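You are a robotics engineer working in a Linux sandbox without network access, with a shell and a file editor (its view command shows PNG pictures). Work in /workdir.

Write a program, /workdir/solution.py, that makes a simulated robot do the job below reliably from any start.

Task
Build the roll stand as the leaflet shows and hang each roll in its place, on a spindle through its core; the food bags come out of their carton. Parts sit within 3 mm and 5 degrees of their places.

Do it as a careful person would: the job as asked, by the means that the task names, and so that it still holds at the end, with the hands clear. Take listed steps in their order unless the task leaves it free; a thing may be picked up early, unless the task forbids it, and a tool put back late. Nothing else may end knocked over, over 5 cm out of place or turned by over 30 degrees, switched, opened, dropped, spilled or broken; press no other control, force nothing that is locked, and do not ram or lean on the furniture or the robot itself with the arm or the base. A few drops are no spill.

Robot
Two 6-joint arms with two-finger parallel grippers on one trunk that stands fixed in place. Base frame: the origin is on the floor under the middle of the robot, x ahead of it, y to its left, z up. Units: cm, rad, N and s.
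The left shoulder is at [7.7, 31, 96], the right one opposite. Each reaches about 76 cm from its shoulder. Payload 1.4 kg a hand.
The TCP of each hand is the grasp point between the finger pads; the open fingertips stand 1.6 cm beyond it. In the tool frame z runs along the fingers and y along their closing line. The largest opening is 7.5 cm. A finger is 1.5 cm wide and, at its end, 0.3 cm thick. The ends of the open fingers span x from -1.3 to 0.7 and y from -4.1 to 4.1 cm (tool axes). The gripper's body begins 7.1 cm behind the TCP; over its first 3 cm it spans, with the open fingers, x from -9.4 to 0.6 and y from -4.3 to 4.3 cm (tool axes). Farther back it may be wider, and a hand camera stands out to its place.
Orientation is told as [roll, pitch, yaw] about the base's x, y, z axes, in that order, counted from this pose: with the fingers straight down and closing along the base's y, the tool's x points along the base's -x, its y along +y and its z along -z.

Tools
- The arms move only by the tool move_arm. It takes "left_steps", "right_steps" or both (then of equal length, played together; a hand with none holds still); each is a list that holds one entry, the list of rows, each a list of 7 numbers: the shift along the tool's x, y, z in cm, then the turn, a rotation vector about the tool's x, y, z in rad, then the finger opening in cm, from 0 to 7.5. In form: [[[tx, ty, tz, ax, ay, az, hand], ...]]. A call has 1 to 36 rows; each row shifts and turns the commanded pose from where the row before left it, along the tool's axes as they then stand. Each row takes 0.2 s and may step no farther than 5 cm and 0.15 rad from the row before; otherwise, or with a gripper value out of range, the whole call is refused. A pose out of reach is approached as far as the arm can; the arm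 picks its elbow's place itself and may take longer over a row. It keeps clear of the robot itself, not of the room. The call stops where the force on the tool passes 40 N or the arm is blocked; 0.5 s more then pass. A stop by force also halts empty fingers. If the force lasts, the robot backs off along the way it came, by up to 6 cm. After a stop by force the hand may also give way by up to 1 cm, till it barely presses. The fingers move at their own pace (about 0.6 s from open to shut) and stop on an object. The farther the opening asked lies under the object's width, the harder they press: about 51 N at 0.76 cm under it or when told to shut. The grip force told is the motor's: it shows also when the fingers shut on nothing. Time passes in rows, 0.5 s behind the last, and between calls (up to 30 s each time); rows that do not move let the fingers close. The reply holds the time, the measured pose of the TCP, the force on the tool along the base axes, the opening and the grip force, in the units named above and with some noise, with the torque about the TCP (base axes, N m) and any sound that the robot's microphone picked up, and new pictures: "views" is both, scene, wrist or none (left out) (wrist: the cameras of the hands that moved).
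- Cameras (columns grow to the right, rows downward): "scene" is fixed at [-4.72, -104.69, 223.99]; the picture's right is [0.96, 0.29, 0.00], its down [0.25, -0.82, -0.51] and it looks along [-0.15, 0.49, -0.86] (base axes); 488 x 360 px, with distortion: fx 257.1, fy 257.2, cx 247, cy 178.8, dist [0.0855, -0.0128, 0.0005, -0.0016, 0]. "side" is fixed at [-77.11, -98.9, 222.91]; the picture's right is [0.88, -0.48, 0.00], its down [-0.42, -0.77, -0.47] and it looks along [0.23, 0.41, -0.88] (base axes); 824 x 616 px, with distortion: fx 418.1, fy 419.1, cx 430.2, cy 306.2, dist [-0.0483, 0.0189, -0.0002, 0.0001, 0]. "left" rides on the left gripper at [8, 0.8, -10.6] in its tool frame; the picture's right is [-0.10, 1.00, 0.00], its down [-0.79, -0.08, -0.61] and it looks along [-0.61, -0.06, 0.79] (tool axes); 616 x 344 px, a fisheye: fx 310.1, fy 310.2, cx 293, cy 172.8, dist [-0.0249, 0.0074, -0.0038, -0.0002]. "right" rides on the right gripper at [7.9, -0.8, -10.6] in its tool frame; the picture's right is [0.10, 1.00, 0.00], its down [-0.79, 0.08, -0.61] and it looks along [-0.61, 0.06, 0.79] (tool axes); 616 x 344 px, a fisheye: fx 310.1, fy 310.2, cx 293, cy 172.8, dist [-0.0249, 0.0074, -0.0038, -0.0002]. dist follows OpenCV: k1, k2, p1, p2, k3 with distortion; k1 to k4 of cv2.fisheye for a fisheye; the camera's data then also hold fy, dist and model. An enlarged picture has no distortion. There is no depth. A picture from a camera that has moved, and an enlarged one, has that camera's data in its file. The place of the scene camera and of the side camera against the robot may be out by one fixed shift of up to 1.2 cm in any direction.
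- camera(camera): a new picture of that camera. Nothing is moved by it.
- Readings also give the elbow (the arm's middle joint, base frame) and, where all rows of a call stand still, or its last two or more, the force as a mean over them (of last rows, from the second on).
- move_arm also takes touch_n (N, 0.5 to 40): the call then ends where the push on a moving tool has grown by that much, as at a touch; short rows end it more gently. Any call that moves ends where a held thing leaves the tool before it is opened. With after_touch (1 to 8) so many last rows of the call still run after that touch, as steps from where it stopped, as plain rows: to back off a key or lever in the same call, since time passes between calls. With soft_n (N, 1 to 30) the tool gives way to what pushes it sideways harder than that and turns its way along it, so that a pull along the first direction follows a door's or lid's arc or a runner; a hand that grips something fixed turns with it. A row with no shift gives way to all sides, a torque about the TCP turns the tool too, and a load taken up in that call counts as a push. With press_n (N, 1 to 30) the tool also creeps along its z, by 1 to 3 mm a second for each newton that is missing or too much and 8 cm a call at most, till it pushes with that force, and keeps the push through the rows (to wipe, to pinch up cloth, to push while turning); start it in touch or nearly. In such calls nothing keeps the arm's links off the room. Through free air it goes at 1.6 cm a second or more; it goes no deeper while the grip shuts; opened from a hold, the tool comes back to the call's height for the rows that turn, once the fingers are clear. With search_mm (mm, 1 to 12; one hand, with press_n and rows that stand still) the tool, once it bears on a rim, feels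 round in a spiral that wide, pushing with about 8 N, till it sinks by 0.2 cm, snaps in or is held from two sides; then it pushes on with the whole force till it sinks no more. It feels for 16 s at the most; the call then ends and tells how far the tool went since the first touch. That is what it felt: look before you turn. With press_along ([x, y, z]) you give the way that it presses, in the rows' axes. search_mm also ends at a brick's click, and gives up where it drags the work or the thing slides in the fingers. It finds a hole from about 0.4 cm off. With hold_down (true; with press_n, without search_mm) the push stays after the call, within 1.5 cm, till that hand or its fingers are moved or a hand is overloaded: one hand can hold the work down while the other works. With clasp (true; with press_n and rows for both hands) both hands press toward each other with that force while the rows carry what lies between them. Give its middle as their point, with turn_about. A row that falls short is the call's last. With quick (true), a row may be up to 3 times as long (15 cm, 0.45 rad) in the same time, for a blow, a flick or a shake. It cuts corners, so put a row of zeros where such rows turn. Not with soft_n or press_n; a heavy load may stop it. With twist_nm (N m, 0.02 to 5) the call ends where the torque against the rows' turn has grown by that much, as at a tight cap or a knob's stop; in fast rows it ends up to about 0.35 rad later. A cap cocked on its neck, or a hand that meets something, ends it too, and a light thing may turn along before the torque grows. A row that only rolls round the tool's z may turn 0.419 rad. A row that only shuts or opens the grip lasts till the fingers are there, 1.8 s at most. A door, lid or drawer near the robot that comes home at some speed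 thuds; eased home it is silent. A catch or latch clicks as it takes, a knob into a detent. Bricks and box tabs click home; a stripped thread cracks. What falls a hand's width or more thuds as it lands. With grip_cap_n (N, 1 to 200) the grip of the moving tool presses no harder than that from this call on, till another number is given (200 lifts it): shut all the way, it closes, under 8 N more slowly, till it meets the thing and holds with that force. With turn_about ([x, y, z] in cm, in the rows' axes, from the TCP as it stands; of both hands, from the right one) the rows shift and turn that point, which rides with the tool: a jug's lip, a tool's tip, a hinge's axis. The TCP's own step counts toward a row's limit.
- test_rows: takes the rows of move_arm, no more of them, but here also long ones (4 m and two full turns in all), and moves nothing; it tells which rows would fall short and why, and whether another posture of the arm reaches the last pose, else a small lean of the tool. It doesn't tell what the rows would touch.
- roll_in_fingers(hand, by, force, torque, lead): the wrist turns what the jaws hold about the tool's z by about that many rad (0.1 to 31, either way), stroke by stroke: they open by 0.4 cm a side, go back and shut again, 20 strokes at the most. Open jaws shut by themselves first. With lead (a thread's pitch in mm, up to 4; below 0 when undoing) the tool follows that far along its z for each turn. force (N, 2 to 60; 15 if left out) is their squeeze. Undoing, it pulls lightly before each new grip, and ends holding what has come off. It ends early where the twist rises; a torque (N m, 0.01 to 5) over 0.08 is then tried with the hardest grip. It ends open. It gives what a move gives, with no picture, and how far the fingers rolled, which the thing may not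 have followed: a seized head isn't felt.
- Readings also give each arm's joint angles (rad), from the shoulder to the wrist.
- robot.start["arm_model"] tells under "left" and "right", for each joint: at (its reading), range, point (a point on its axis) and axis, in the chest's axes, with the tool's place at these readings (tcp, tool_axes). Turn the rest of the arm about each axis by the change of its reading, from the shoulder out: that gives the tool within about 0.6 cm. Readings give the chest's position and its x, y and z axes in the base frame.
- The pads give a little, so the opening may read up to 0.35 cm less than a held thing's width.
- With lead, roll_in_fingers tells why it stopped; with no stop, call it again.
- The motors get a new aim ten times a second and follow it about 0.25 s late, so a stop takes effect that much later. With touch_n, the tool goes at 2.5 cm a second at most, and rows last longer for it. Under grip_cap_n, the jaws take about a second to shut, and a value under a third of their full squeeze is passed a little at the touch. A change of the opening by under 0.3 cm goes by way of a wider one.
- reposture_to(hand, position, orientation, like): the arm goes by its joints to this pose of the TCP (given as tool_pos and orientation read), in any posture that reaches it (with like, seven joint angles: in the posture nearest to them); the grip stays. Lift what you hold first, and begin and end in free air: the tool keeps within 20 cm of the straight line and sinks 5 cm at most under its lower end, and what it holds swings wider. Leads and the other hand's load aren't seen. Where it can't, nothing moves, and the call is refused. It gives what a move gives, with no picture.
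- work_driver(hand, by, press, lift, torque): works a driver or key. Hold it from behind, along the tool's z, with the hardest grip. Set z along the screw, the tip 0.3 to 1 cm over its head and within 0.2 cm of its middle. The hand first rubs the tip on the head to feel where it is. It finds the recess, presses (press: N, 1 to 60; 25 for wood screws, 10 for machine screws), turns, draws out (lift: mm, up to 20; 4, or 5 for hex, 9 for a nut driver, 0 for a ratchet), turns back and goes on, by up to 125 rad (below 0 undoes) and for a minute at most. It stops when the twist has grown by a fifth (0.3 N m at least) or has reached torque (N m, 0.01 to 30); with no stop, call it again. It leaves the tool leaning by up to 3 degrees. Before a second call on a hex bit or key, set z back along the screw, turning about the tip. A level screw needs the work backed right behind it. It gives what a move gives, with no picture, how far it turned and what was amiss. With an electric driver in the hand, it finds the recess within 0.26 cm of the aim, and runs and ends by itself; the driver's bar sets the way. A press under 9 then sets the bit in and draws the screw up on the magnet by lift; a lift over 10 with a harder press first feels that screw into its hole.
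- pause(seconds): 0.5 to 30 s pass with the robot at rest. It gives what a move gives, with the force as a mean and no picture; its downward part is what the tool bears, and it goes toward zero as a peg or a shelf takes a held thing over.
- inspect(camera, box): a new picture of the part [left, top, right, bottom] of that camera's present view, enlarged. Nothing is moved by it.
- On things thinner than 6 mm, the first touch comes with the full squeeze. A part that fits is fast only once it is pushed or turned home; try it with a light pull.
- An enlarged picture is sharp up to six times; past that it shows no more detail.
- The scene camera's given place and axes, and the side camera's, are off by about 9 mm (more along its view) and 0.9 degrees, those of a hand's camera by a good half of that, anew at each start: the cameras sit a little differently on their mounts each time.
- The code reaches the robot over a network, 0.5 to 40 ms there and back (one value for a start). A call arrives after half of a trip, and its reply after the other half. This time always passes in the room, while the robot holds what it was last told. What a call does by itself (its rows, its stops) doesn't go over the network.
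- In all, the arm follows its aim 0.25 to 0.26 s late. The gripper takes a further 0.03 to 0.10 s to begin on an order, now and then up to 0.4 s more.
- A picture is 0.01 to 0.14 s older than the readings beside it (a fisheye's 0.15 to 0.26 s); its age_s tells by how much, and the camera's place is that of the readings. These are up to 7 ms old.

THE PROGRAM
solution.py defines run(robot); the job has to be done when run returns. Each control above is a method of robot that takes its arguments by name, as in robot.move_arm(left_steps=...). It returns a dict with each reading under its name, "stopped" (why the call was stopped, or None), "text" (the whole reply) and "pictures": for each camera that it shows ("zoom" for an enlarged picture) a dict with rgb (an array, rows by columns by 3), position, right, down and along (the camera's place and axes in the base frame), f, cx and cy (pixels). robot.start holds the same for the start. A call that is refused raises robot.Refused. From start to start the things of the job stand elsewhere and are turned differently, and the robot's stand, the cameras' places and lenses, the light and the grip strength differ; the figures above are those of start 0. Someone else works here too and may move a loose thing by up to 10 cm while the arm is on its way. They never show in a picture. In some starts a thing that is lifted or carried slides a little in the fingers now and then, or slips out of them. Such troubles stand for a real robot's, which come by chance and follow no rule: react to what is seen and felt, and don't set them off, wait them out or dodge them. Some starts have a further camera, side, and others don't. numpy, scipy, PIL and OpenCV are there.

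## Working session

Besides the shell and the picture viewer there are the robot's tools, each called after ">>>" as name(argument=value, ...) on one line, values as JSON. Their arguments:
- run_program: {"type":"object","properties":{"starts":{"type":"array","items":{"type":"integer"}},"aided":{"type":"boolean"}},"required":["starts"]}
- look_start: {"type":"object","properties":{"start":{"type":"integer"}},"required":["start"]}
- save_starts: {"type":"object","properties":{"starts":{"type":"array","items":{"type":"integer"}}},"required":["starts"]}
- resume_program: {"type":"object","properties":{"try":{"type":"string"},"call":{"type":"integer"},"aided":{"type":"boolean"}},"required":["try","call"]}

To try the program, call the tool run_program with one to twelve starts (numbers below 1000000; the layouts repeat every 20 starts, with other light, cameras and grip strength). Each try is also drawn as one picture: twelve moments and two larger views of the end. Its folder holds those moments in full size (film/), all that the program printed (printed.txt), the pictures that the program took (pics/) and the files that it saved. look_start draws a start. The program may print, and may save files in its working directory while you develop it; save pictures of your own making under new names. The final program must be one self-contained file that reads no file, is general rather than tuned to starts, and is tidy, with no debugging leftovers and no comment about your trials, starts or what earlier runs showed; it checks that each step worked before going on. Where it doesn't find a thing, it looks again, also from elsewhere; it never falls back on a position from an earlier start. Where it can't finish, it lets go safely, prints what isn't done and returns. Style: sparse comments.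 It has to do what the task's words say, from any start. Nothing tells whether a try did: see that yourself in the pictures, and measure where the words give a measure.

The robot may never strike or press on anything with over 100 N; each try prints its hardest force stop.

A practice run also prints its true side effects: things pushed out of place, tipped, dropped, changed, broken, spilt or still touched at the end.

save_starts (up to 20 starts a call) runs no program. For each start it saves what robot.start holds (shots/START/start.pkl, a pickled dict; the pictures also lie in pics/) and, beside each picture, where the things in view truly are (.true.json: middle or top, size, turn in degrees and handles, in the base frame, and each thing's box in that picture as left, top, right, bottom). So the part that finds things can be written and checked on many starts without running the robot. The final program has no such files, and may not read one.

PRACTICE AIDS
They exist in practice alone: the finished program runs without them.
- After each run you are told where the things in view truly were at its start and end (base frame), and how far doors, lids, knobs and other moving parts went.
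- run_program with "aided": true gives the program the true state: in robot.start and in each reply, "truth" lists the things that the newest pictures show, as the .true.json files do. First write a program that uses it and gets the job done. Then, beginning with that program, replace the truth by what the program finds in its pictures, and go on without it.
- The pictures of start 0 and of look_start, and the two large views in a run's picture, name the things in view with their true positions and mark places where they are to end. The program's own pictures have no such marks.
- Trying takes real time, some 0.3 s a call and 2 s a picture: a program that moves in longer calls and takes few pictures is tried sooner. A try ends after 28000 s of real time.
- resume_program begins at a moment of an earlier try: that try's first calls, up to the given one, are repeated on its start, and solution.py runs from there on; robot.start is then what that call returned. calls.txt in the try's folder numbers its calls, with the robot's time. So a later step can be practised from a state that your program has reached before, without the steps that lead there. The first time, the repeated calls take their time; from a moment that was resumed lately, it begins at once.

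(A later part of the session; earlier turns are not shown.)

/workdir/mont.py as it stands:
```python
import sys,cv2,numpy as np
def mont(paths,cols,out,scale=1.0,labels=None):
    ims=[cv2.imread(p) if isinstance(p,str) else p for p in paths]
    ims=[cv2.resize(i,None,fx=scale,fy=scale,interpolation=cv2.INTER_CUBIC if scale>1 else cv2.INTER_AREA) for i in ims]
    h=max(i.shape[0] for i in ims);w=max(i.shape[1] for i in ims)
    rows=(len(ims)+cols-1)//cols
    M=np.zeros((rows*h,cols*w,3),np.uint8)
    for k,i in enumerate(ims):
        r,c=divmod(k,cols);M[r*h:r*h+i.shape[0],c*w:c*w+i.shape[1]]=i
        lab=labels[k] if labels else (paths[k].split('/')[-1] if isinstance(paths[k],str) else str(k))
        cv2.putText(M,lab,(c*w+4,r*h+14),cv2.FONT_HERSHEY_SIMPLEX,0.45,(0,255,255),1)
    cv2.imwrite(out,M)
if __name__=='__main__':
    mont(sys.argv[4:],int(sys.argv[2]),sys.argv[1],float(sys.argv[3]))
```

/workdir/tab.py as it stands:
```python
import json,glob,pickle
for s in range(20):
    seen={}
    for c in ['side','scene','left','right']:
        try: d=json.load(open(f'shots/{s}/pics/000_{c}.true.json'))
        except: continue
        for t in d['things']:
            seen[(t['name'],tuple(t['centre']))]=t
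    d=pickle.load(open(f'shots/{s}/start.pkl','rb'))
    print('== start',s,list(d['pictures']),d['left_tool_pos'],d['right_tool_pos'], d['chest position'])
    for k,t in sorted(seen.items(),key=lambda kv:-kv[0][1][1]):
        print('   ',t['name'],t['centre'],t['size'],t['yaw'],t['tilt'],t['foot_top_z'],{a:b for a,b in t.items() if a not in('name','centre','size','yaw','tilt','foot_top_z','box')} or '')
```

View /workdir/v/a.png

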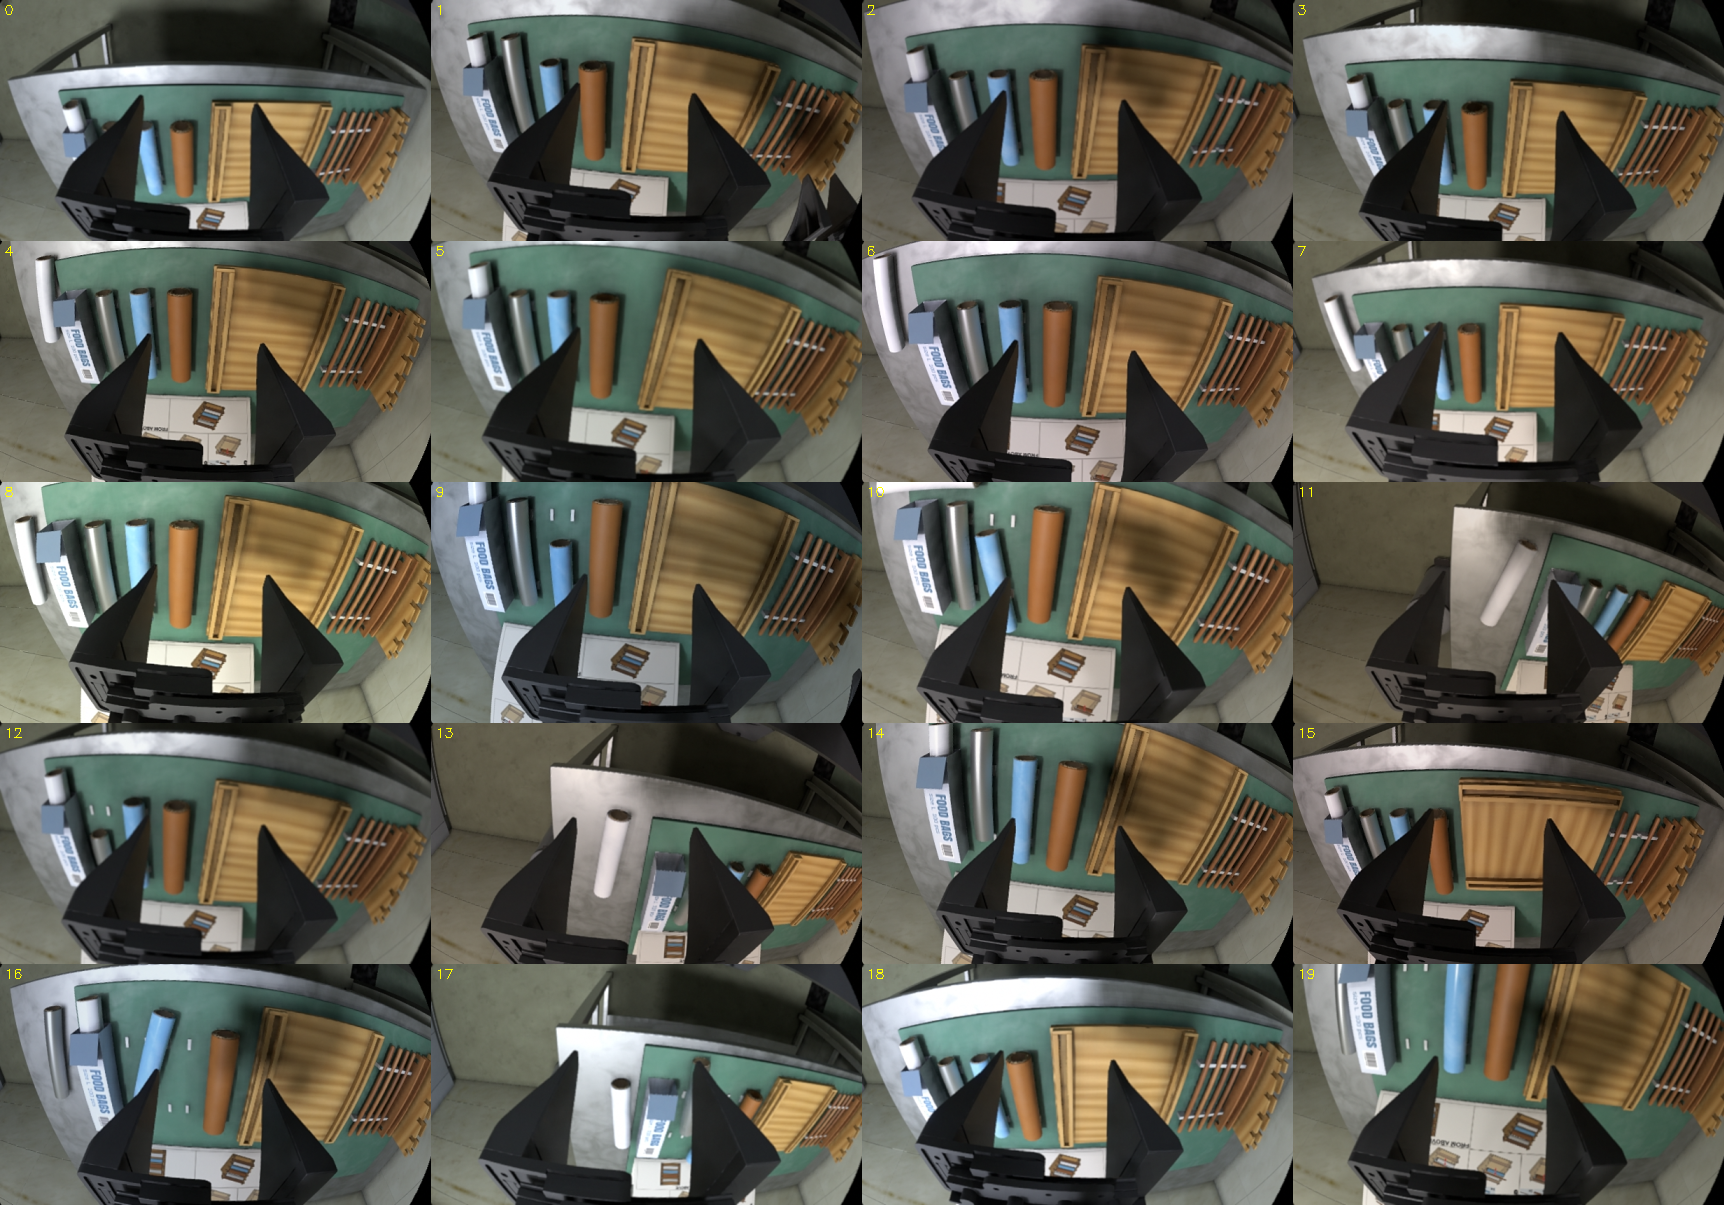

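View /workdir/v/b.png

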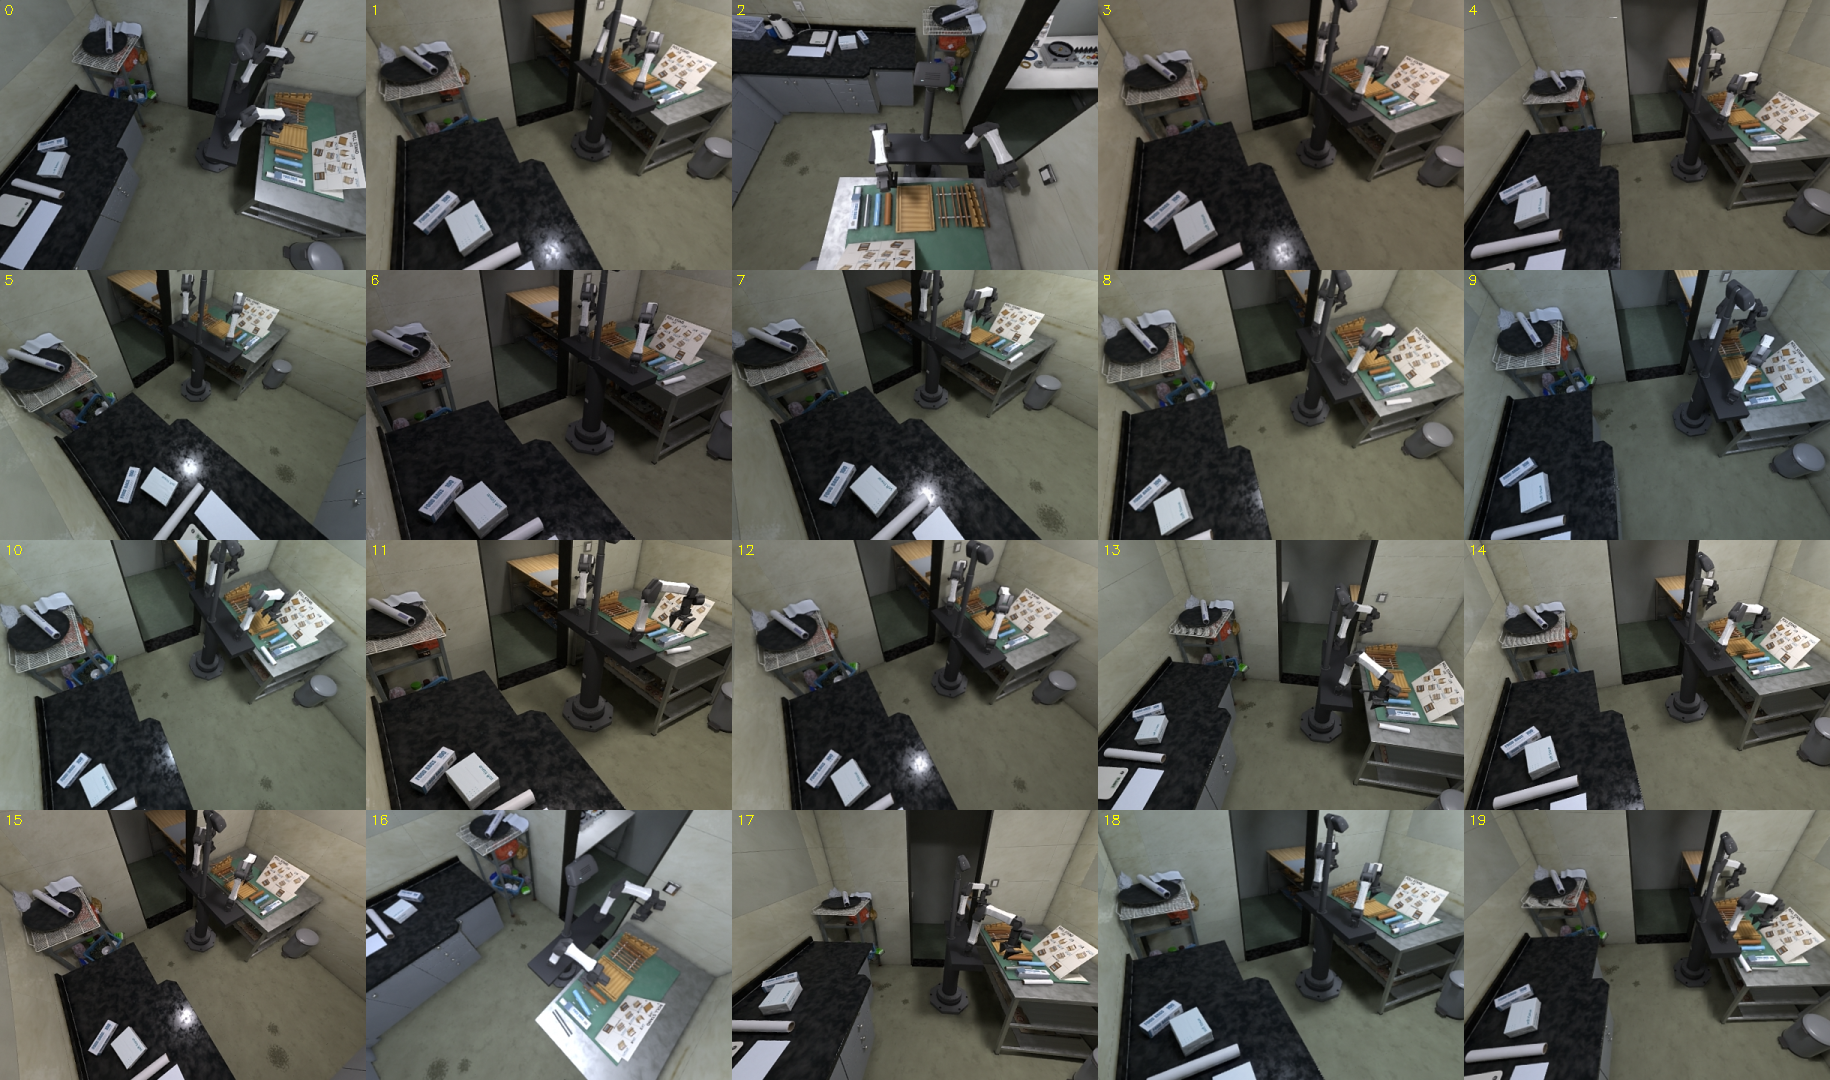

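```bash
cd /workdir; cat > base0.py <<'E'
import numpy as np, cv2, pickle
from scipy.spatial.transform import Rotation as Rot
R0=np.diag([-1.,1,-1])
def rpy(r,p,y): return Rot.from_euler('xyz',[r,p,y]).as_matrix()@R0
def pose(rd,h): return np.array(rd[h+'_tool_pos'],float), rpy(*rd[h+'_orientation'])
def rows_to(p,R,p1,R1,g,step=4.0,rs=0.13,nmin=1):
    rv=Rot.from_matrix(R.T@R1).as_rotvec()
    n=int(max(nmin,np.ceil(np.linalg.norm(p1-p)/step),np.ceil(np.linalg.norm(rv)/rs)))
    out=[];Rk=R
    for k in range(n):
        out.append([*map(float,Rk.T@((p1-p)/n)),*map(float,rv/n),g]);Rk=Rk@Rot.from_rotvec(rv/n).as_matrix()
    return out
def show(rd,h):
    print(round(rd['t'],1),h,rd[h+'_tool_pos'],rd[h+'_orientation'],'F',rd[h+'_force'],'w',rd[h+'_width'],'J',rd[h+'_joint angles'],rd['stopped'])
E
cat base0.py > solution.py; cat >> solution.py <<'E'
def run(robot):
    rd=robot.start
    cmd={h:pose(rd,h) for h in('left','right')}
    def go(h,p,R,g=7.5,**k):
        p=np.array(p,float)
        rows=rows_to(*cmd[h],p,R,g)
        r=robot.move_arm(**{h+'_steps':[rows]},**k);cmd[h]=(p,R);print('cmd',p,Rot.from_matrix(R@R0).as_euler('xyz').round(3));show(r,h);return r
    r=go('right',[50,-22,104],rpy(0,-1.2,0),views='wrist')
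    print(r['text'])
    r=robot.inspect(camera='right',box=[150,0,466,200]);print(r['text']); print({k:(v if k!='rgb' else v.shape) for k,v in r['pictures']['zoom'].items()})
    r=go('right',[50,-22,104],rpy(0,-0.8,0),views='wrist')
    r=robot.inspect(camera='right',box=[150,0,466,200])
    r=go('right',[50,-22,104],rpy(0,-0.4,0),views='wrist')
    r=go('right',[45,-22,100],rpy(0,-0.0,0),views='wrist')
    r=robot.inspect(camera='side',box=[620,120,740,220]);print({k:(v if k!='rgb' else v.shape) for k,v in r['pictures']['zoom'].items()})
    r=robot.inspect(camera='scene',box=[410,170,488,260]);print({k:(v if k!='rgb' else v.shape) for k,v in r['pictures']['zoom'].items()})
    r=robot.test_rows(right_steps=[[[0,0,30,0,0,0,5],[-50,0,0,0,0,0,5]]]);print(r)
E
```

```text
(no output)
```

>>> run_program(starts=[0])

```text
start 0: the program ran to its end; ended at 6 s after 9 calls; force stops 0; side effects: none; picture: runs/003_start0/film.png
truly, at the start (base frame, cm): roll stand base middle [55.5, 0.2, 76.1], turned -90.0 degrees; slotted side panel middle [55.3, 42.7, 80.9], turned 0.0 degrees; notched tie rail middle [55.3, 35.1, 77.1], turned 0.0 degrees; slotted side panel middle [55.3, 38.9, 80.9], turned 0.0 degrees; notched tie rail middle [55.4, 31.3, 77.1], turned 0.0 degrees; roll spindle middle [55.4, 28.0, 76.5], turned 0.0 degrees; white food bag roll middle [50.2, -40.6, 77.0], turned 0.0 degrees; roll spindle middle [55.4, 24.7, 76.5], turned 0.0 degrees; blue cling film roll middle [55.7, -25.9, 76.5], turned 0.0 degrees; roll spindle middle [55.4, 21.4, 76.5], turned 0.0 degrees; brown baking paper roll middle [55.6, -18.6, 76.9], turned 0.0 degrees; roll spindle middle [55.4, 18.1, 76.5], turned 0.0 degrees; silver foil roll middle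 [55.7, -33.2, 76.5], turned 0.0 degrees; opened carton middle [56.0, -40.5, 78.3], turned -90.0 degrees
truly, at the end (base frame, cm): roll stand base middle [55.5, 0.2, 76.1], turned -90.0 degrees; slotted side panel middle [55.3, 42.7, 80.9], turned 0.0 degrees; notched tie rail middle [55.3, 35.1, 77.1], turned 0.0 degrees; slotted side panel middle [55.3, 38.9, 80.9], turned 0.0 degrees; notched tie rail middle [55.4, 31.3, 77.1], turned 0.0 degrees; roll spindle middle [55.4, 28.0, 76.5], turned 0.0 degrees; white food bag roll middle [50.2, -40.6, 77.0], turned 0.0 degrees; roll spindle middle [55.4, 24.7, 76.5], turned 0.0 degrees; blue cling film roll middle [55.7, -25.9, 76.5], turned 0.0 degrees; roll spindle middle [55.4, 21.4, 76.5], turned 0.0 degrees; brown baking paper roll middle [55.6, -18.6, 76.9], turned 0.0 degrees; roll spindle middle [55.4, 18.1, 76.5], turned 0.0 degrees; silver foil roll middle [55.7, -33.2, 76.5], turned 0.0 degrees; opened carton middle [56.0, -40.5, 78.3], turned -90.0 degrees; green parts board middle [66.0, 0.2, 75.1], turned -90.0 degrees; roll stand leaflet middle [84.0, -21.7, 88.0], turned -90.0 degrees
, -0.075, 1.81, 0.096] None
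t: 2.6
left_tool_pos: [26.78, 45.6, 96.52]
left_orientation: [0.012, 0.007, 0.0]
left_force: [-0.4, 0.2, -0.6]
left_moment: [0.01, -0.04, 0.0]
left_width: 7.51
left_grip_force: 0.0
left_joint angles: [-0.546, 0.093, 0.0, 1.787, 1.262, 1.585, -0.546]
left_elbow: [9.67, 32.37, 122.42]
right_tool_pos: [50.03, -21.84, 104.36]
right_orientation: [0.01, -1.21, -0.005]
right_force: [-2.3, 0.8, 0.9]
right_moment: [0.02, 0.14, -0.07]
right_width: 7.53
right_grip_force: 0.1
right_joint angles: [0.262, -0.094, 0.0, 2.114, -0.075, 1.81, 0.096]
right_elbow: [5.56, -30.19, 121.98]
right joints allow a turn about the tool's z of: [1.92, -2.094]
chest position: [0.01, -0.03, 96.01]
chest axes: [[1.0, 0.0, 0.0], [0.0, 1.0, 0.0], [0.0, 0.0, 1.0]]
1.53 times; it has an f, cx and cy of its own
{'position': array([ 37.23, -22.73, 100.6 ]), 'right': array([-0.039 ,  0.9954, -0.0878]), 'down': array([-0.2926,  0.0727,  0.9535]), 'along': array([0.9555, 0.063 , 0.2884]), 'f': 473.6, 'cx': 271.1, 'cy': 456.5, 'age_s': 0.176, 'rgb': (616, 616, 3)}
cmd [ 50. -22. 104.] [ 0.  -0.8  0. ]
3.9 right [49.9, -21.95, 104.07] [-0.006, -0.81, 0.01] F [-4.6, -0.7, -3.1] w 7.53 J [0.227, 0.127, 0.0, 1.616, 0.602, 1.731, 0.15] None
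cmd [ 50. -22. 104.] [ 0.  -0.4  0. ]
5.3 right [49.92, -21.92, 104.14] [-0.002, -0.406, 0.007] F [-8.6, -1.3, -5.5] w 7.53 J [0.194, 0.557, 0.0, 0.866, 1.318, 1.646, 0.173] None
cmd [ 45. -22. 100.] [0. 0. 0.]
6.4 right [47.91, -21.78, 102.0] [0.005, -0.224, 0.005] F [-1.8, -0.9, -2.0] w 7.53 J [0.188, 0.668, 0.0, 0.747, 1.504, 1.606, 0.178] None
{'position': array([-77.11, -98.9 , 222.91]), 'right': array([ 0.8781, -0.4786,  0.    ]), 'down': array([-0.422 , -0.7743, -0.4715]), 'along': array([ 0.2257,  0.414 , -0.8818]), 'f': 2473.5, 'cx': -1096.3, 'cy': 1127.5, 'age_s': 0.097, 'rgb': (613, 824, 3)}
{'position': array([  -4.72, -104.69,  223.99]), 'right': array([0.9574, 0.2888, 0.    ]), 'down': array([ 0.2477, -0.8214, -0.5137]), 'along': array([-0.1483,  0.4918, -0.858 ]), 'f': 1063.5, 'cx': -503.1, 'cy': 35.5, 'age_s': 0.108, 'rgb': (360, 488, 3)}
{'stopped': None, 'text': "right hand would fall short: row 2 (row 2: the arm can't take that pose from this posture; short by 43.6 cm and 0.0 rad; no clear posture reaches the last pose from here)", 'right hand would fall short': "row 2 (row 2: the arm can't take that pose from this posture; short by 43.6 cm and 0.0 rad; no clear posture reaches the last pose from here)", 'pictures': {}}
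```

```bash
cd /workdir; ls runs/003_start0 runs/003_start0/pics; cat runs/003_start0/calls.txt; head -c 600 runs/003_start0/printed.txt; python3 mont.py v/a.png 2 1 runs/003_start0/pics/00[1-6]*.png
```

```text
runs/003_start0:
calls.txt
film
film.png
pics
printed.txt
solution.py

runs/003_start0/pics:
000_left.json
000_left.png
000_right.json
000_right.png
000_scene.json
000_scene.png
000_side.json
000_side.png
001_right.json
001_right.png
002_zoom.json
002_zoom.png
003_right.json
003_right.png
004_zoom.json
004_zoom.png
005_right.json
005_right.png
007_right.json
007_right.png
008_zoom.json
008_zoom.png
009_zoom.json
009_zoom.png
1 2.6 s move_arm
2 2.6 s inspect
3 3.9 s move_arm
4 3.9 s inspect
5 5.3 s move_arm
6 6.4 s move_arm
7 6.4 s inspect
8 6.4 s inspect
9 6.4 s test_rows
cmd [ 50. -22. 104.] [ 0.  -1.2  0. ]
2.6 right [50.03, -21.84, 104.36] [0.01, -1.21, -0.005] F [-2.3, 0.8, 0.9] w 7.53 J [0.262, -0.094, 0.0, 2.114, -0.075, 1.81, 0.096] None
t: 2.6
left_tool_pos: [26.78, 45.6, 96.52]
left_orientation: [0.012, 0.007, 0.0]
left_force: [-0.4, 0.2, -0.6]
left_moment: [0.01, -0.04, 0.0]
left_width: 7.51
left_grip_force: 0.0
left_joint angles: [-0.546, 0.093, 0.0, 1.787, 1.262, 1.585, -0.546]
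left_elbow: [9.67, 32.37, 122.42]
right_tool_pos: [50.03, -21.84, 104.36]
right_orientation: [0.01, -1.21, -0.005]
right_force: [-2.3, 0.8, 0.9]
right_moment: [0.02, 0.14, -0
```

View /workdir/v/a.png

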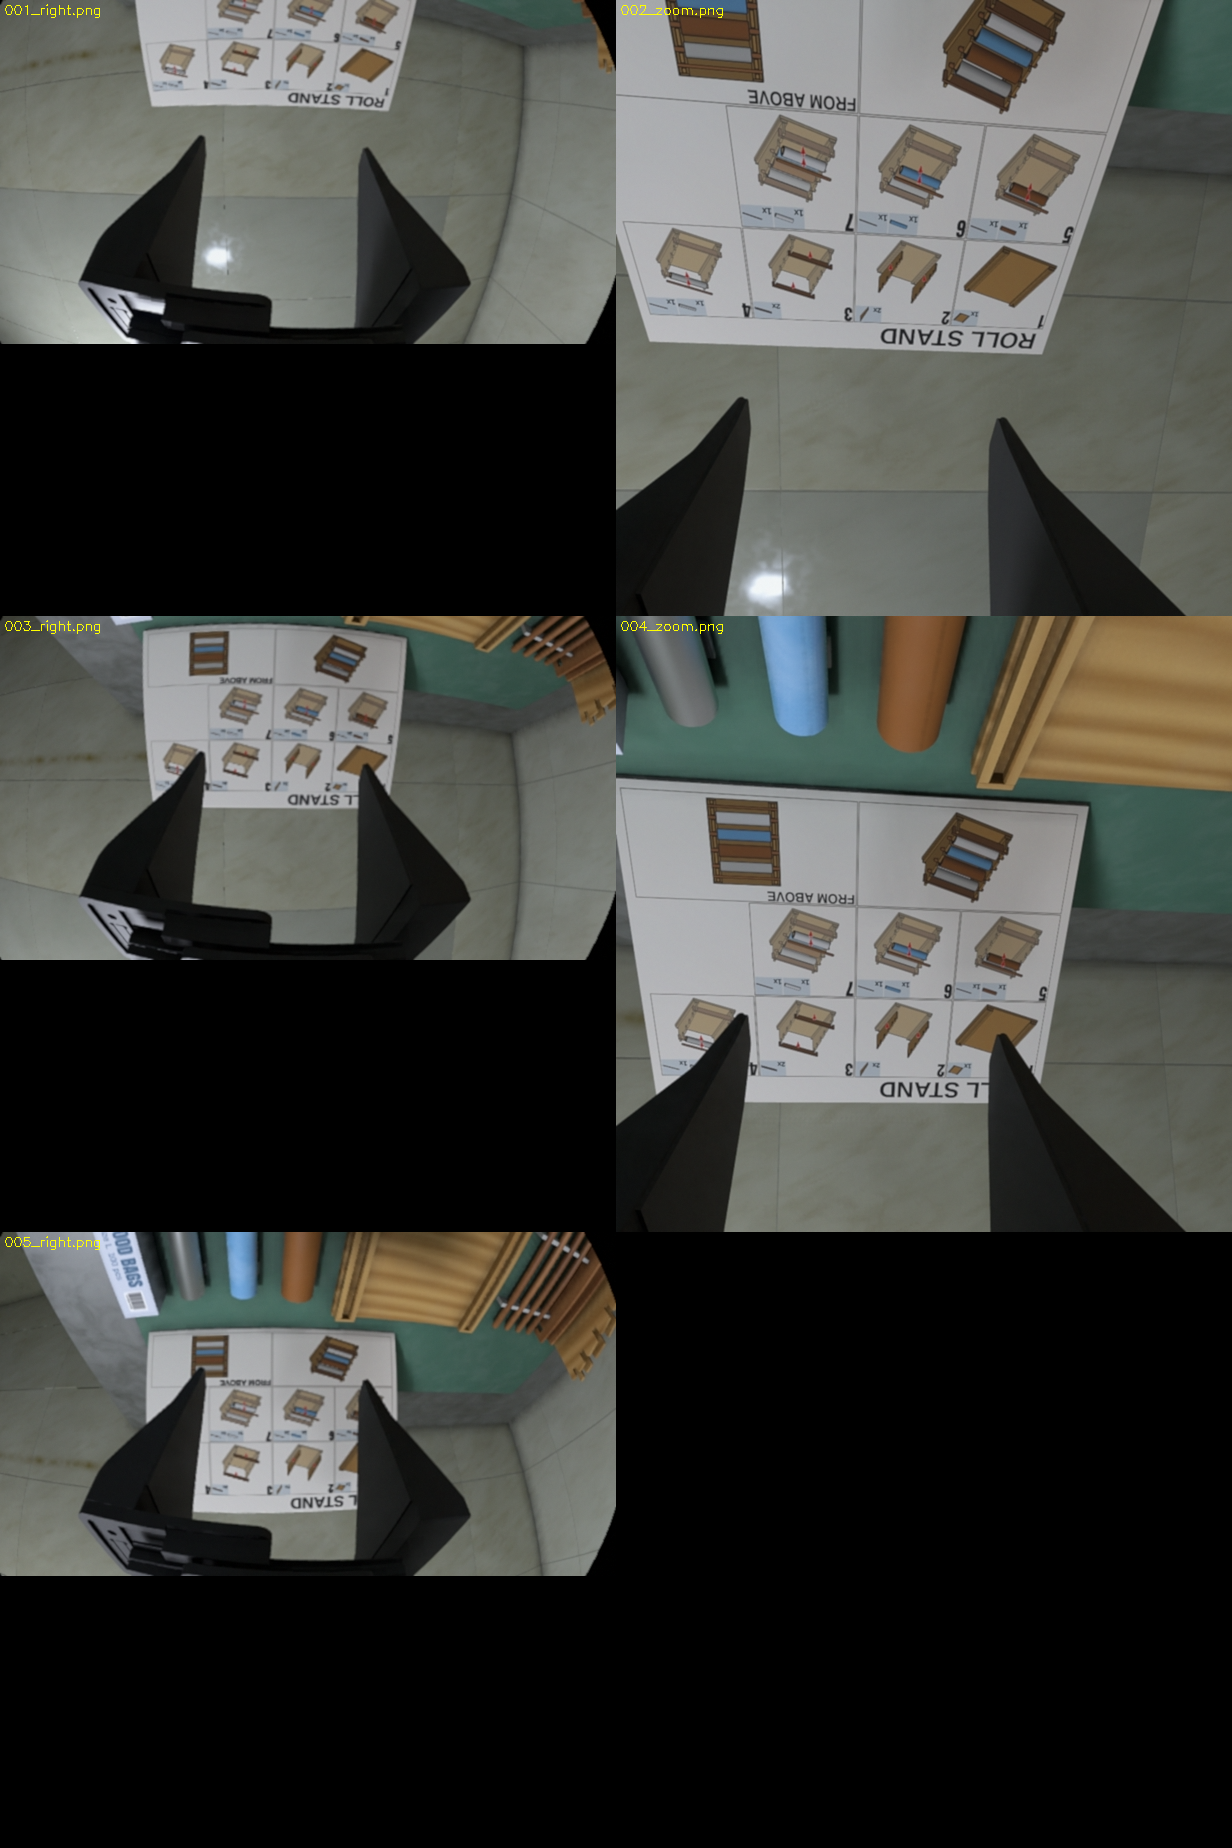

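```bash
cd /workdir; cat base0.py > solution.py; cat >> solution.py <<'E'
def run(robot):
    rd=robot.start
    cmd={h:pose(rd,h) for h in('left','right')}
    def go(h,p,R,g=7.5,**k):
        p=np.array(p,float)
        rows=rows_to(*cmd[h],p,R,g)
        r=robot.move_arm(**{h+'_steps':[rows]},**k);cmd[h]=(p,R);show(r,h);return r
    r=go('right',[50,-22,104],rpy(0,-0.8,0),views='wrist')
    for b in [[295,15,385,70],[170,10,250,65],[335,70,400,125],[272,70,337,125],[208,70,273,125]]:
        robot.inspect(camera='right',box=b)
    r=go('right',[50,-22,104],rpy(0,-1.2,0),views='wrist')
    for b in [[335,40,400,95],[275,40,340,95],[208,40,273,95],[145,40,210,95]]:
        robot.inspect(camera='right',box=b)
E
```

```text
(no output)
```

>>> run_program(starts=[0])

```text
start 0: the program ran to its end; ended at 4 s after 11 calls; force stops 0; side effects: none; picture: runs/004_start0/film.png
truly, at the start (base frame, cm): roll stand base middle [55.5, 0.2, 76.1], turned -90.0 degrees; slotted side panel middle [55.3, 42.7, 80.9], turned 0.0 degrees; notched tie rail middle [55.3, 35.1, 77.1], turned 0.0 degrees; slotted side panel middle [55.3, 38.9, 80.9], turned 0.0 degrees; notched tie rail middle [55.4, 31.3, 77.1], turned 0.0 degrees; roll spindle middle [55.4, 28.0, 76.5], turned 0.0 degrees; white food bag roll middle [50.2, -40.6, 77.0], turned 0.0 degrees; roll spindle middle [55.4, 24.7, 76.5], turned 0.0 degrees; blue cling film roll middle [55.7, -25.9, 76.5], turned 0.0 degrees; roll spindle middle [55.4, 21.4, 76.5], turned 0.0 degrees; brown baking paper roll middle [55.6, -18.6, 76.9], turned 0.0 degrees; roll spindle middle [55.4, 18.1, 76.5], turned 0.0 degrees; silver foil roll middle [55.7, -33.2, 76.5], turned 0.0 degrees; opened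 carton middle [56.0, -40.5, 78.3], turned -90.0 degrees
truly, at the end (base frame, cm): roll stand base middle [55.5, 0.2, 76.1], turned -90.0 degrees; slotted side panel middle [55.3, 42.7, 80.9], turned 0.0 degrees; notched tie rail middle [55.3, 35.1, 77.1], turned 0.0 degrees; slotted side panel middle [55.3, 38.9, 80.9], turned 0.0 degrees; notched tie rail middle [55.4, 31.3, 77.1], turned 0.0 degrees; roll spindle middle [55.4, 28.0, 76.5], turned 0.0 degrees; white food bag roll middle [50.2, -40.6, 77.0], turned 0.0 degrees; roll spindle middle [55.4, 24.7, 76.5], turned 0.0 degrees; blue cling film roll middle [55.7, -25.9, 76.5], turned 0.0 degrees; roll spindle middle [55.4, 21.4, 76.5], turned 0.0 degrees; brown baking paper roll middle [55.6, -18.6, 76.9], turned 0.0 degrees; roll spindle middle [55.4, 18.1, 76.5], turned 0.0 degrees; silver foil roll middle [55.7, -33.2, 76.5], turned 0.0 degrees; opened carton middle [56.0, -40.5, 78.3], turned -90.0 degrees; roll stand leaflet middle [84.0, -21.7, 88.0], turned -90.0 degrees; green parts board middle [66.0, 0.2, 75.1], turned -90.0 degrees
2.1 right [49.84, -21.58, 104.11] [0.007, -0.805, 0.002] F [-2.8, -1.1, -1.6] w 7.53 J [0.232, 0.131, 0.0, 1.607, 0.611, 1.73, 0.162] None
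3.5 right [50.15, -22.01, 103.97] [0.003, -1.197, -0.002] F [5.4, 0.4, 1.7] w 7.53 J [0.257, -0.084, 0.0, 2.11, -0.07, 1.808, 0.096] None
```

```bash
cd /workdir; python3 -c "
import cv2,glob
from mont import mont
fs=sorted(glob.glob('runs/004_start0/pics/*zoom.png'))
ims=[cv2.rotate(cv2.imread(f),cv2.ROTATE_180) for f in fs]
mont([ims[i] for i in [0,1,5,6,7,8,2,3,4]],3,'v/a.png',1.0)"
```

```text
(no output)
```

View /workdir/v/a.png

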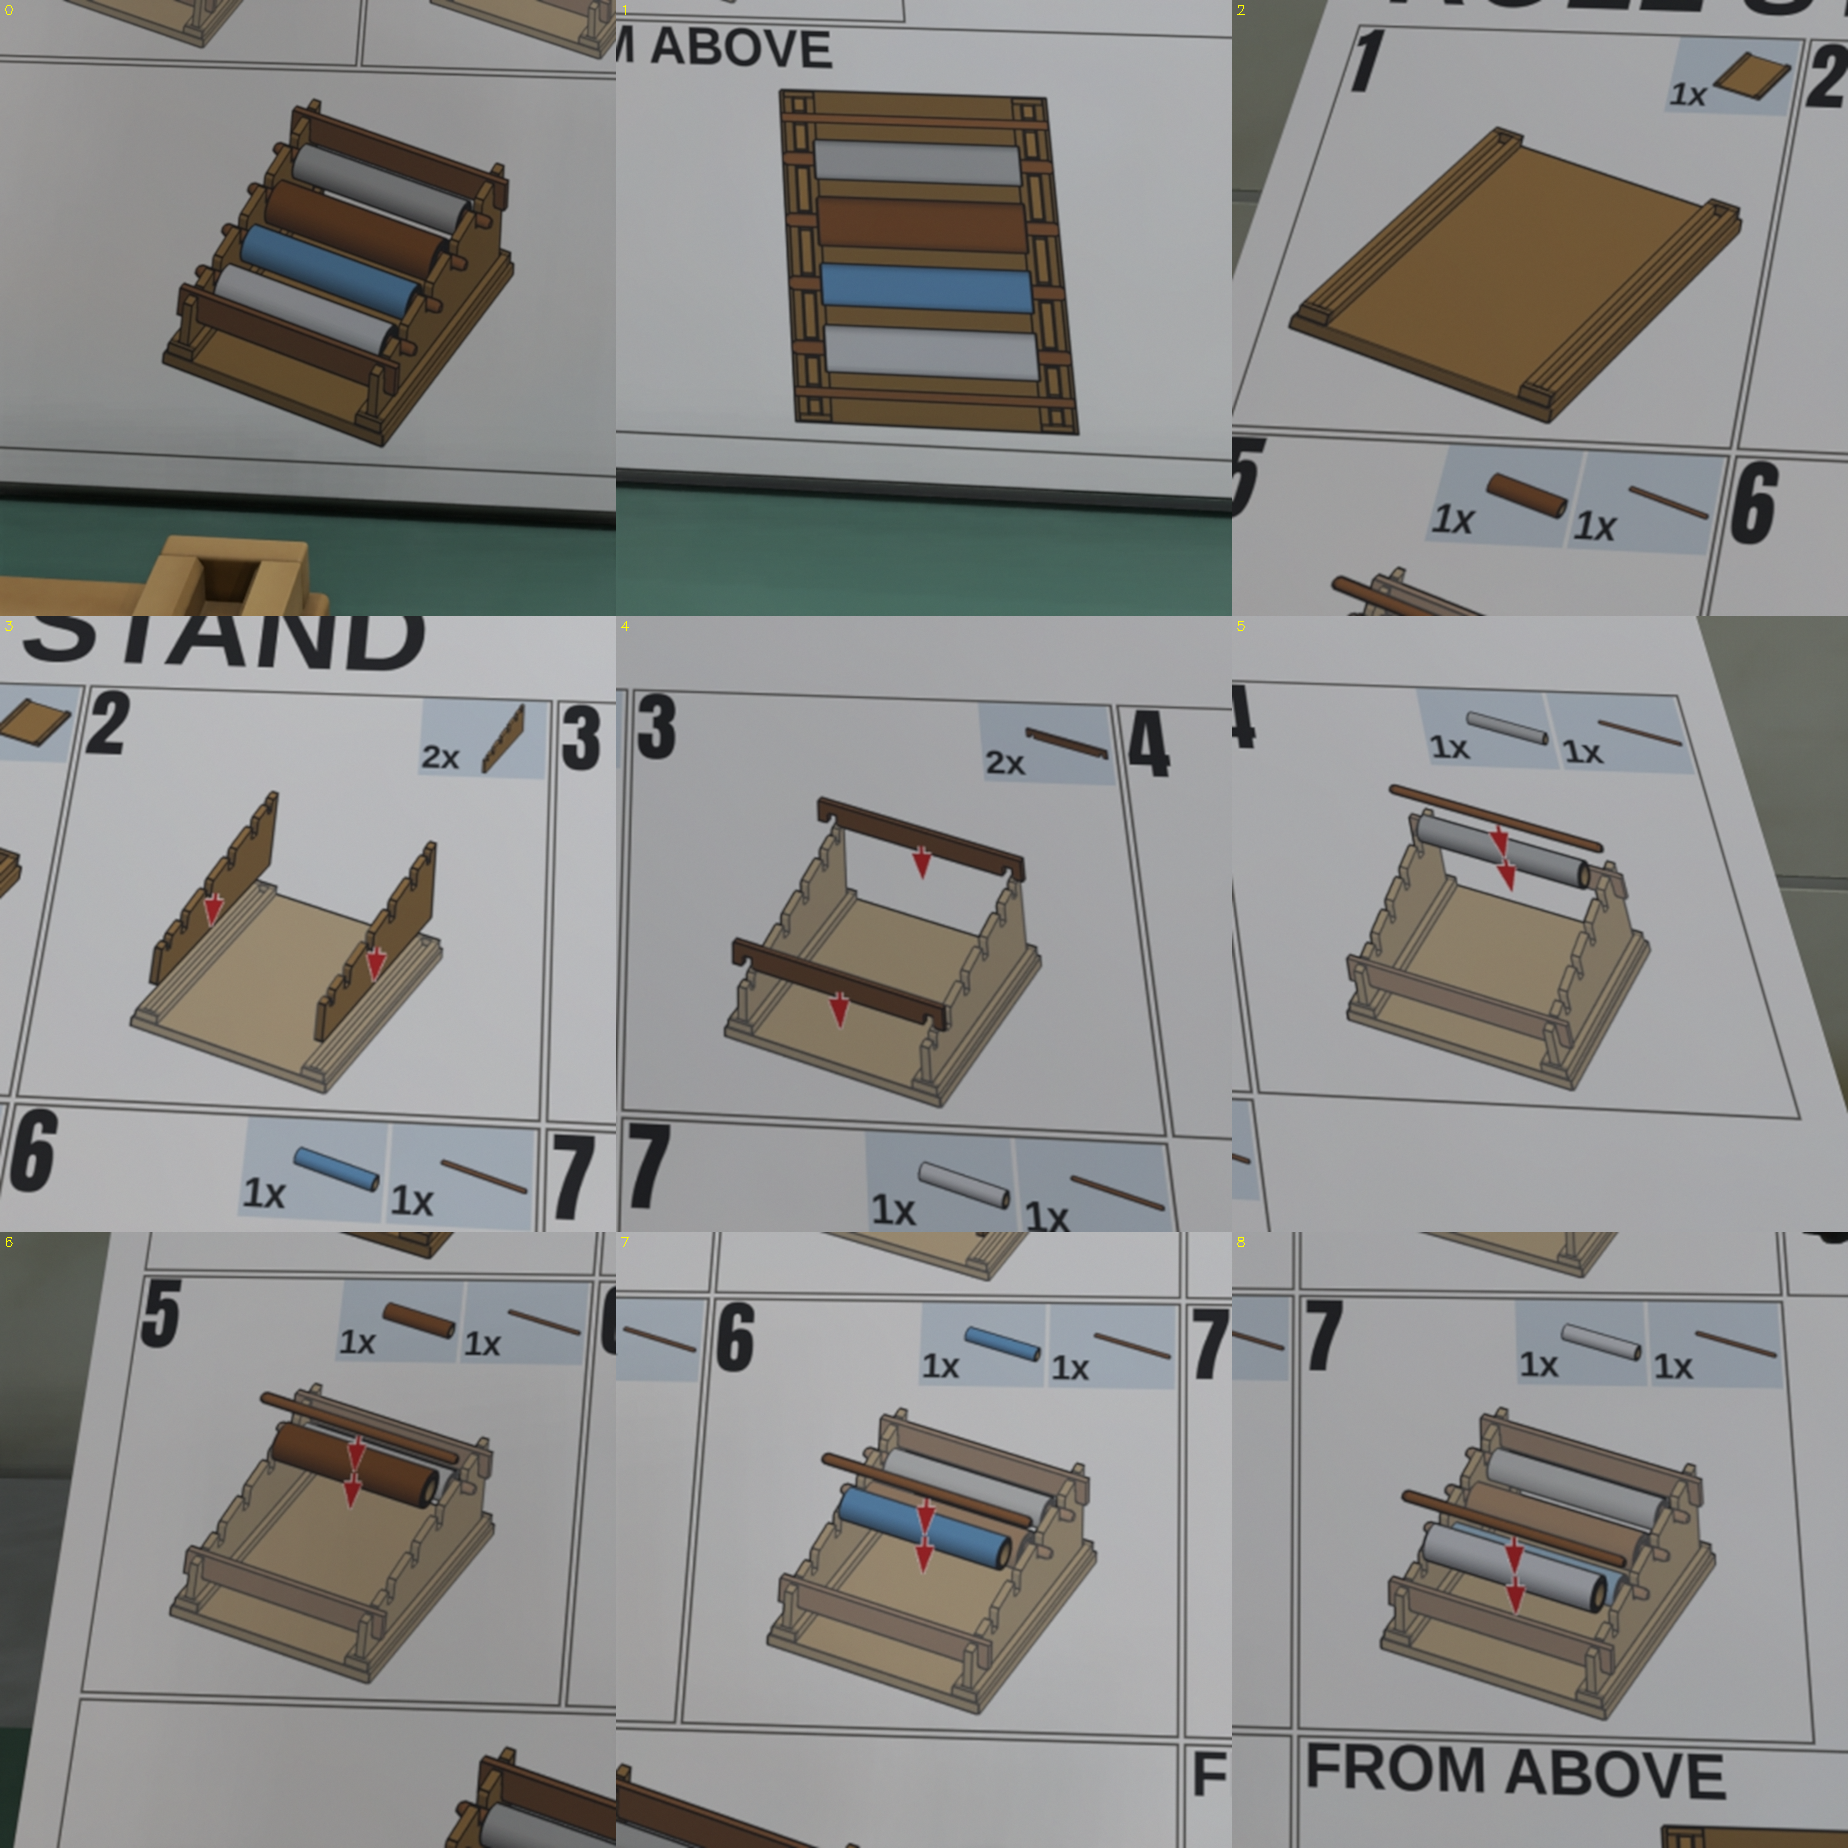

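```bash
cd /workdir
cat > kin.py <<'E'
import numpy as np,pickle
from base0 import *
d=pickle.load(open('shots/0/start.pkl','rb'))
class Kin:
    def __init__(s,m,chest):
        k=[0,1,3,4,5,6]
        s.at=np.array(m['at'])[k];s.rng=np.array(m['range'])[k];s.pt=np.array(m['point'])[k]+chest;s.ax=np.array(m['axis'])[k]
        s.ax/=np.linalg.norm(s.ax,axis=1)[:,None]
        s.tcp=np.array(m['tcp'])+chest;s.R=np.array(m['tool_axes']).T
    def fk(s,q,full=False):
        R=np.eye(3);t=np.zeros(3);P=[];A=[]
        for i in range(6):
            P.append(R@s.pt[i]+t);A.append(R@s.ax[i])
            Ri=Rot.from_rotvec(s.ax[i]*(q[i]-s.at[i])).as_matrix()
            t=t+R@(s.pt[i]-Ri@s.pt[i]);R=R@Ri
        p=R@s.tcp+t
        return (p,R@s.R,np.array(P),np.array(A)) if full else (p,R@s.R)
    def ik(s,p,R,q=None,n=60):
        q=s.at.copy() if q is None else np.array(q,float)
        for _ in range(n):
            p0,Rr,P,A=s.fk(q,True)
            e=np.r_[(p-p0)/30,Rot.from_matrix(R@Rr.T).as_rotvec()]
            if np.abs(e).max()<1e-4:break
            J=np.vstack([np.cross(A,p0-P).T/30,A.T])
            dq=J.T@np.linalg.solve(J@J.T+1e-4*np.eye(6),e)
            q=np.clip(q+dq*min(1,0.4/np.abs(dq).max()),s.rng[:,0],s.rng[:,1])
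        return q,np.abs(e).max()
K={h:Kin(d['arm_model'][h],np.array([0,0,96.])) for h in('left','right')}
if __name__=='__main__':
    k=K['right']
    print(k.fk([0.262,-0.094,2.114,-0.075,1.81,0.096]), rpy(0.01,-1.21,-0.005))
    p,R,P,A=k.fk([0,0,np.pi/2,0,np.pi/2,0],True);print(p,R.round(3),P.round(2),A.round(3),sep='\n')
    print('max radial reach from (6,-30) for pitch / height')
    for pitch in [0,-.2,-.4,-.6,-.8,-1.2]:
        o=[]
        for z in [76,80,85,90,95,100,105,110]:
            ok=[r for r in range(8,80,2) if k.ik(np.array([6+r,-30,z]),rpy(0,pitch,0))[1]<2e-3]
            o.append((z,min(ok),max(ok)) if ok else None)
        print(pitch,o)
E
python3 kin.py
```

```text
(array([ 50.00131528, -21.8572254 , 104.32245714]), array([[-0.35522218, -0.0045773 ,  0.93478608],
       [ 0.00123167,  0.99999958,  0.00536282],
       [-0.93478199,  0.00305006, -0.35521378]])) [[-0.35301499 -0.00435616  0.93560753]
 [ 0.00176509  0.99998428  0.00532188]
 [-0.935616    0.00353014 -0.35300175]]
[ 56.52429079 -30.00198392 123.9905357 ]
[[-0.  0.  1.]
 [ 0.  1. -0.]
 [-1.  0. -0.]]
[[  6.   -30.    91.91]
 [  7.99 -30.    96.  ]
 [  8.01 -30.   122.4 ]
 [ 32.5  -30.   128.39]
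 [ 39.89 -30.   132.35]
 [ 43.43 -30.   128.4 ]]
[[ 0.  0.  1.]
 [-0.  1.  0.]
 [-0.  1.  0.]
 [-0.  1.  0.]
 [ 0.  0. -1.]
 [ 1. -0. -0.]]
max radial reach from (6,-30) for pitch / height
0 [(76, 8, 48), (80, 8, 48), (85, 8, 46), (90, 8, 44), (95, 8, 40), (100, 10, 34), None, None]
-0.2 [(76, 10, 52), (80, 8, 52), (85, 8, 52), (90, 8, 50), (95, 8, 48), (100, 8, 44), (105, 14, 36), None]
-0.4 [(76, 16, 58), (80, 12, 58), (85, 8, 56), (90, 8, 54), (95, 8, 52), (100, 8, 50), (105, 10, 46), (110, 16, 40)]
-0.6 [(76, 22, 62), (80, 18, 62), (85, 10, 62), (90, 8, 60), (95, 8, 58), (100, 8, 56), (105, 8, 52), (110, 12, 48)]
-0.8 [(76, 26, 66), (80, 24, 66), (85, 14, 66), (90, 12, 64), (95, 8, 64), (100, 8, 60), (105, 8, 58), (110, 8, 54)]
-1.2 [(76, 40, 72), (80, 36, 74), (85, 32, 74), (90, 28, 74), (95, 20, 72), (100, 16, 70), (105, 12, 68), (110, 10, 66)]
```

```bash
cd /workdir; cat base0.py > solution.py; cat >> solution.py <<'E'
def run(robot):
    rd=robot.start
    cmd={h:pose(rd,h) for h in('left','right')}
    def go(h,p,R,g=7.5,**k):
        p=np.array(p,float)
        rows=rows_to(*cmd[h],p,R,g)
        r=robot.move_arm(**{h+'_steps':[rows]},**k);cmd[h]=(p,R);show(r,h);return r
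    go('right',[25,-35,100],rpy(0,0,0))
    r=go('left',[30,22,98],rpy(0,0,0),views='wrist')
    robot.inspect(camera='left',box=[200,0,500,300])
    r=go('left',[36,10,90],rpy(0,-0.7,1.4),views='wrist')
    robot.inspect(camera='left',box=[140,0,460,320])
    r=go('left',[36,13,95],rpy(0,-0.2,1.4),views='wrist')
    robot.inspect(camera='left',box=[140,0,460,320])
    r=go('left',[28,20,92],rpy(0,-0.2,0),views='wrist')
    robot.inspect(camera='left',box=[140,0,460,320])
    r=go('left',[30,45,100],rpy(0,0,0))
    r=go('right',[28,-20,90],rpy(0,-0.2,0),views='wrist')
    robot.inspect(camera='right',box=[140,0,460,320])
    r=go('right',[24,-35,84],rpy(0,-0.2,0),views='wrist')
    robot.inspect(camera='right',box=[140,0,460,320])
E
```

```text
(no output)
```

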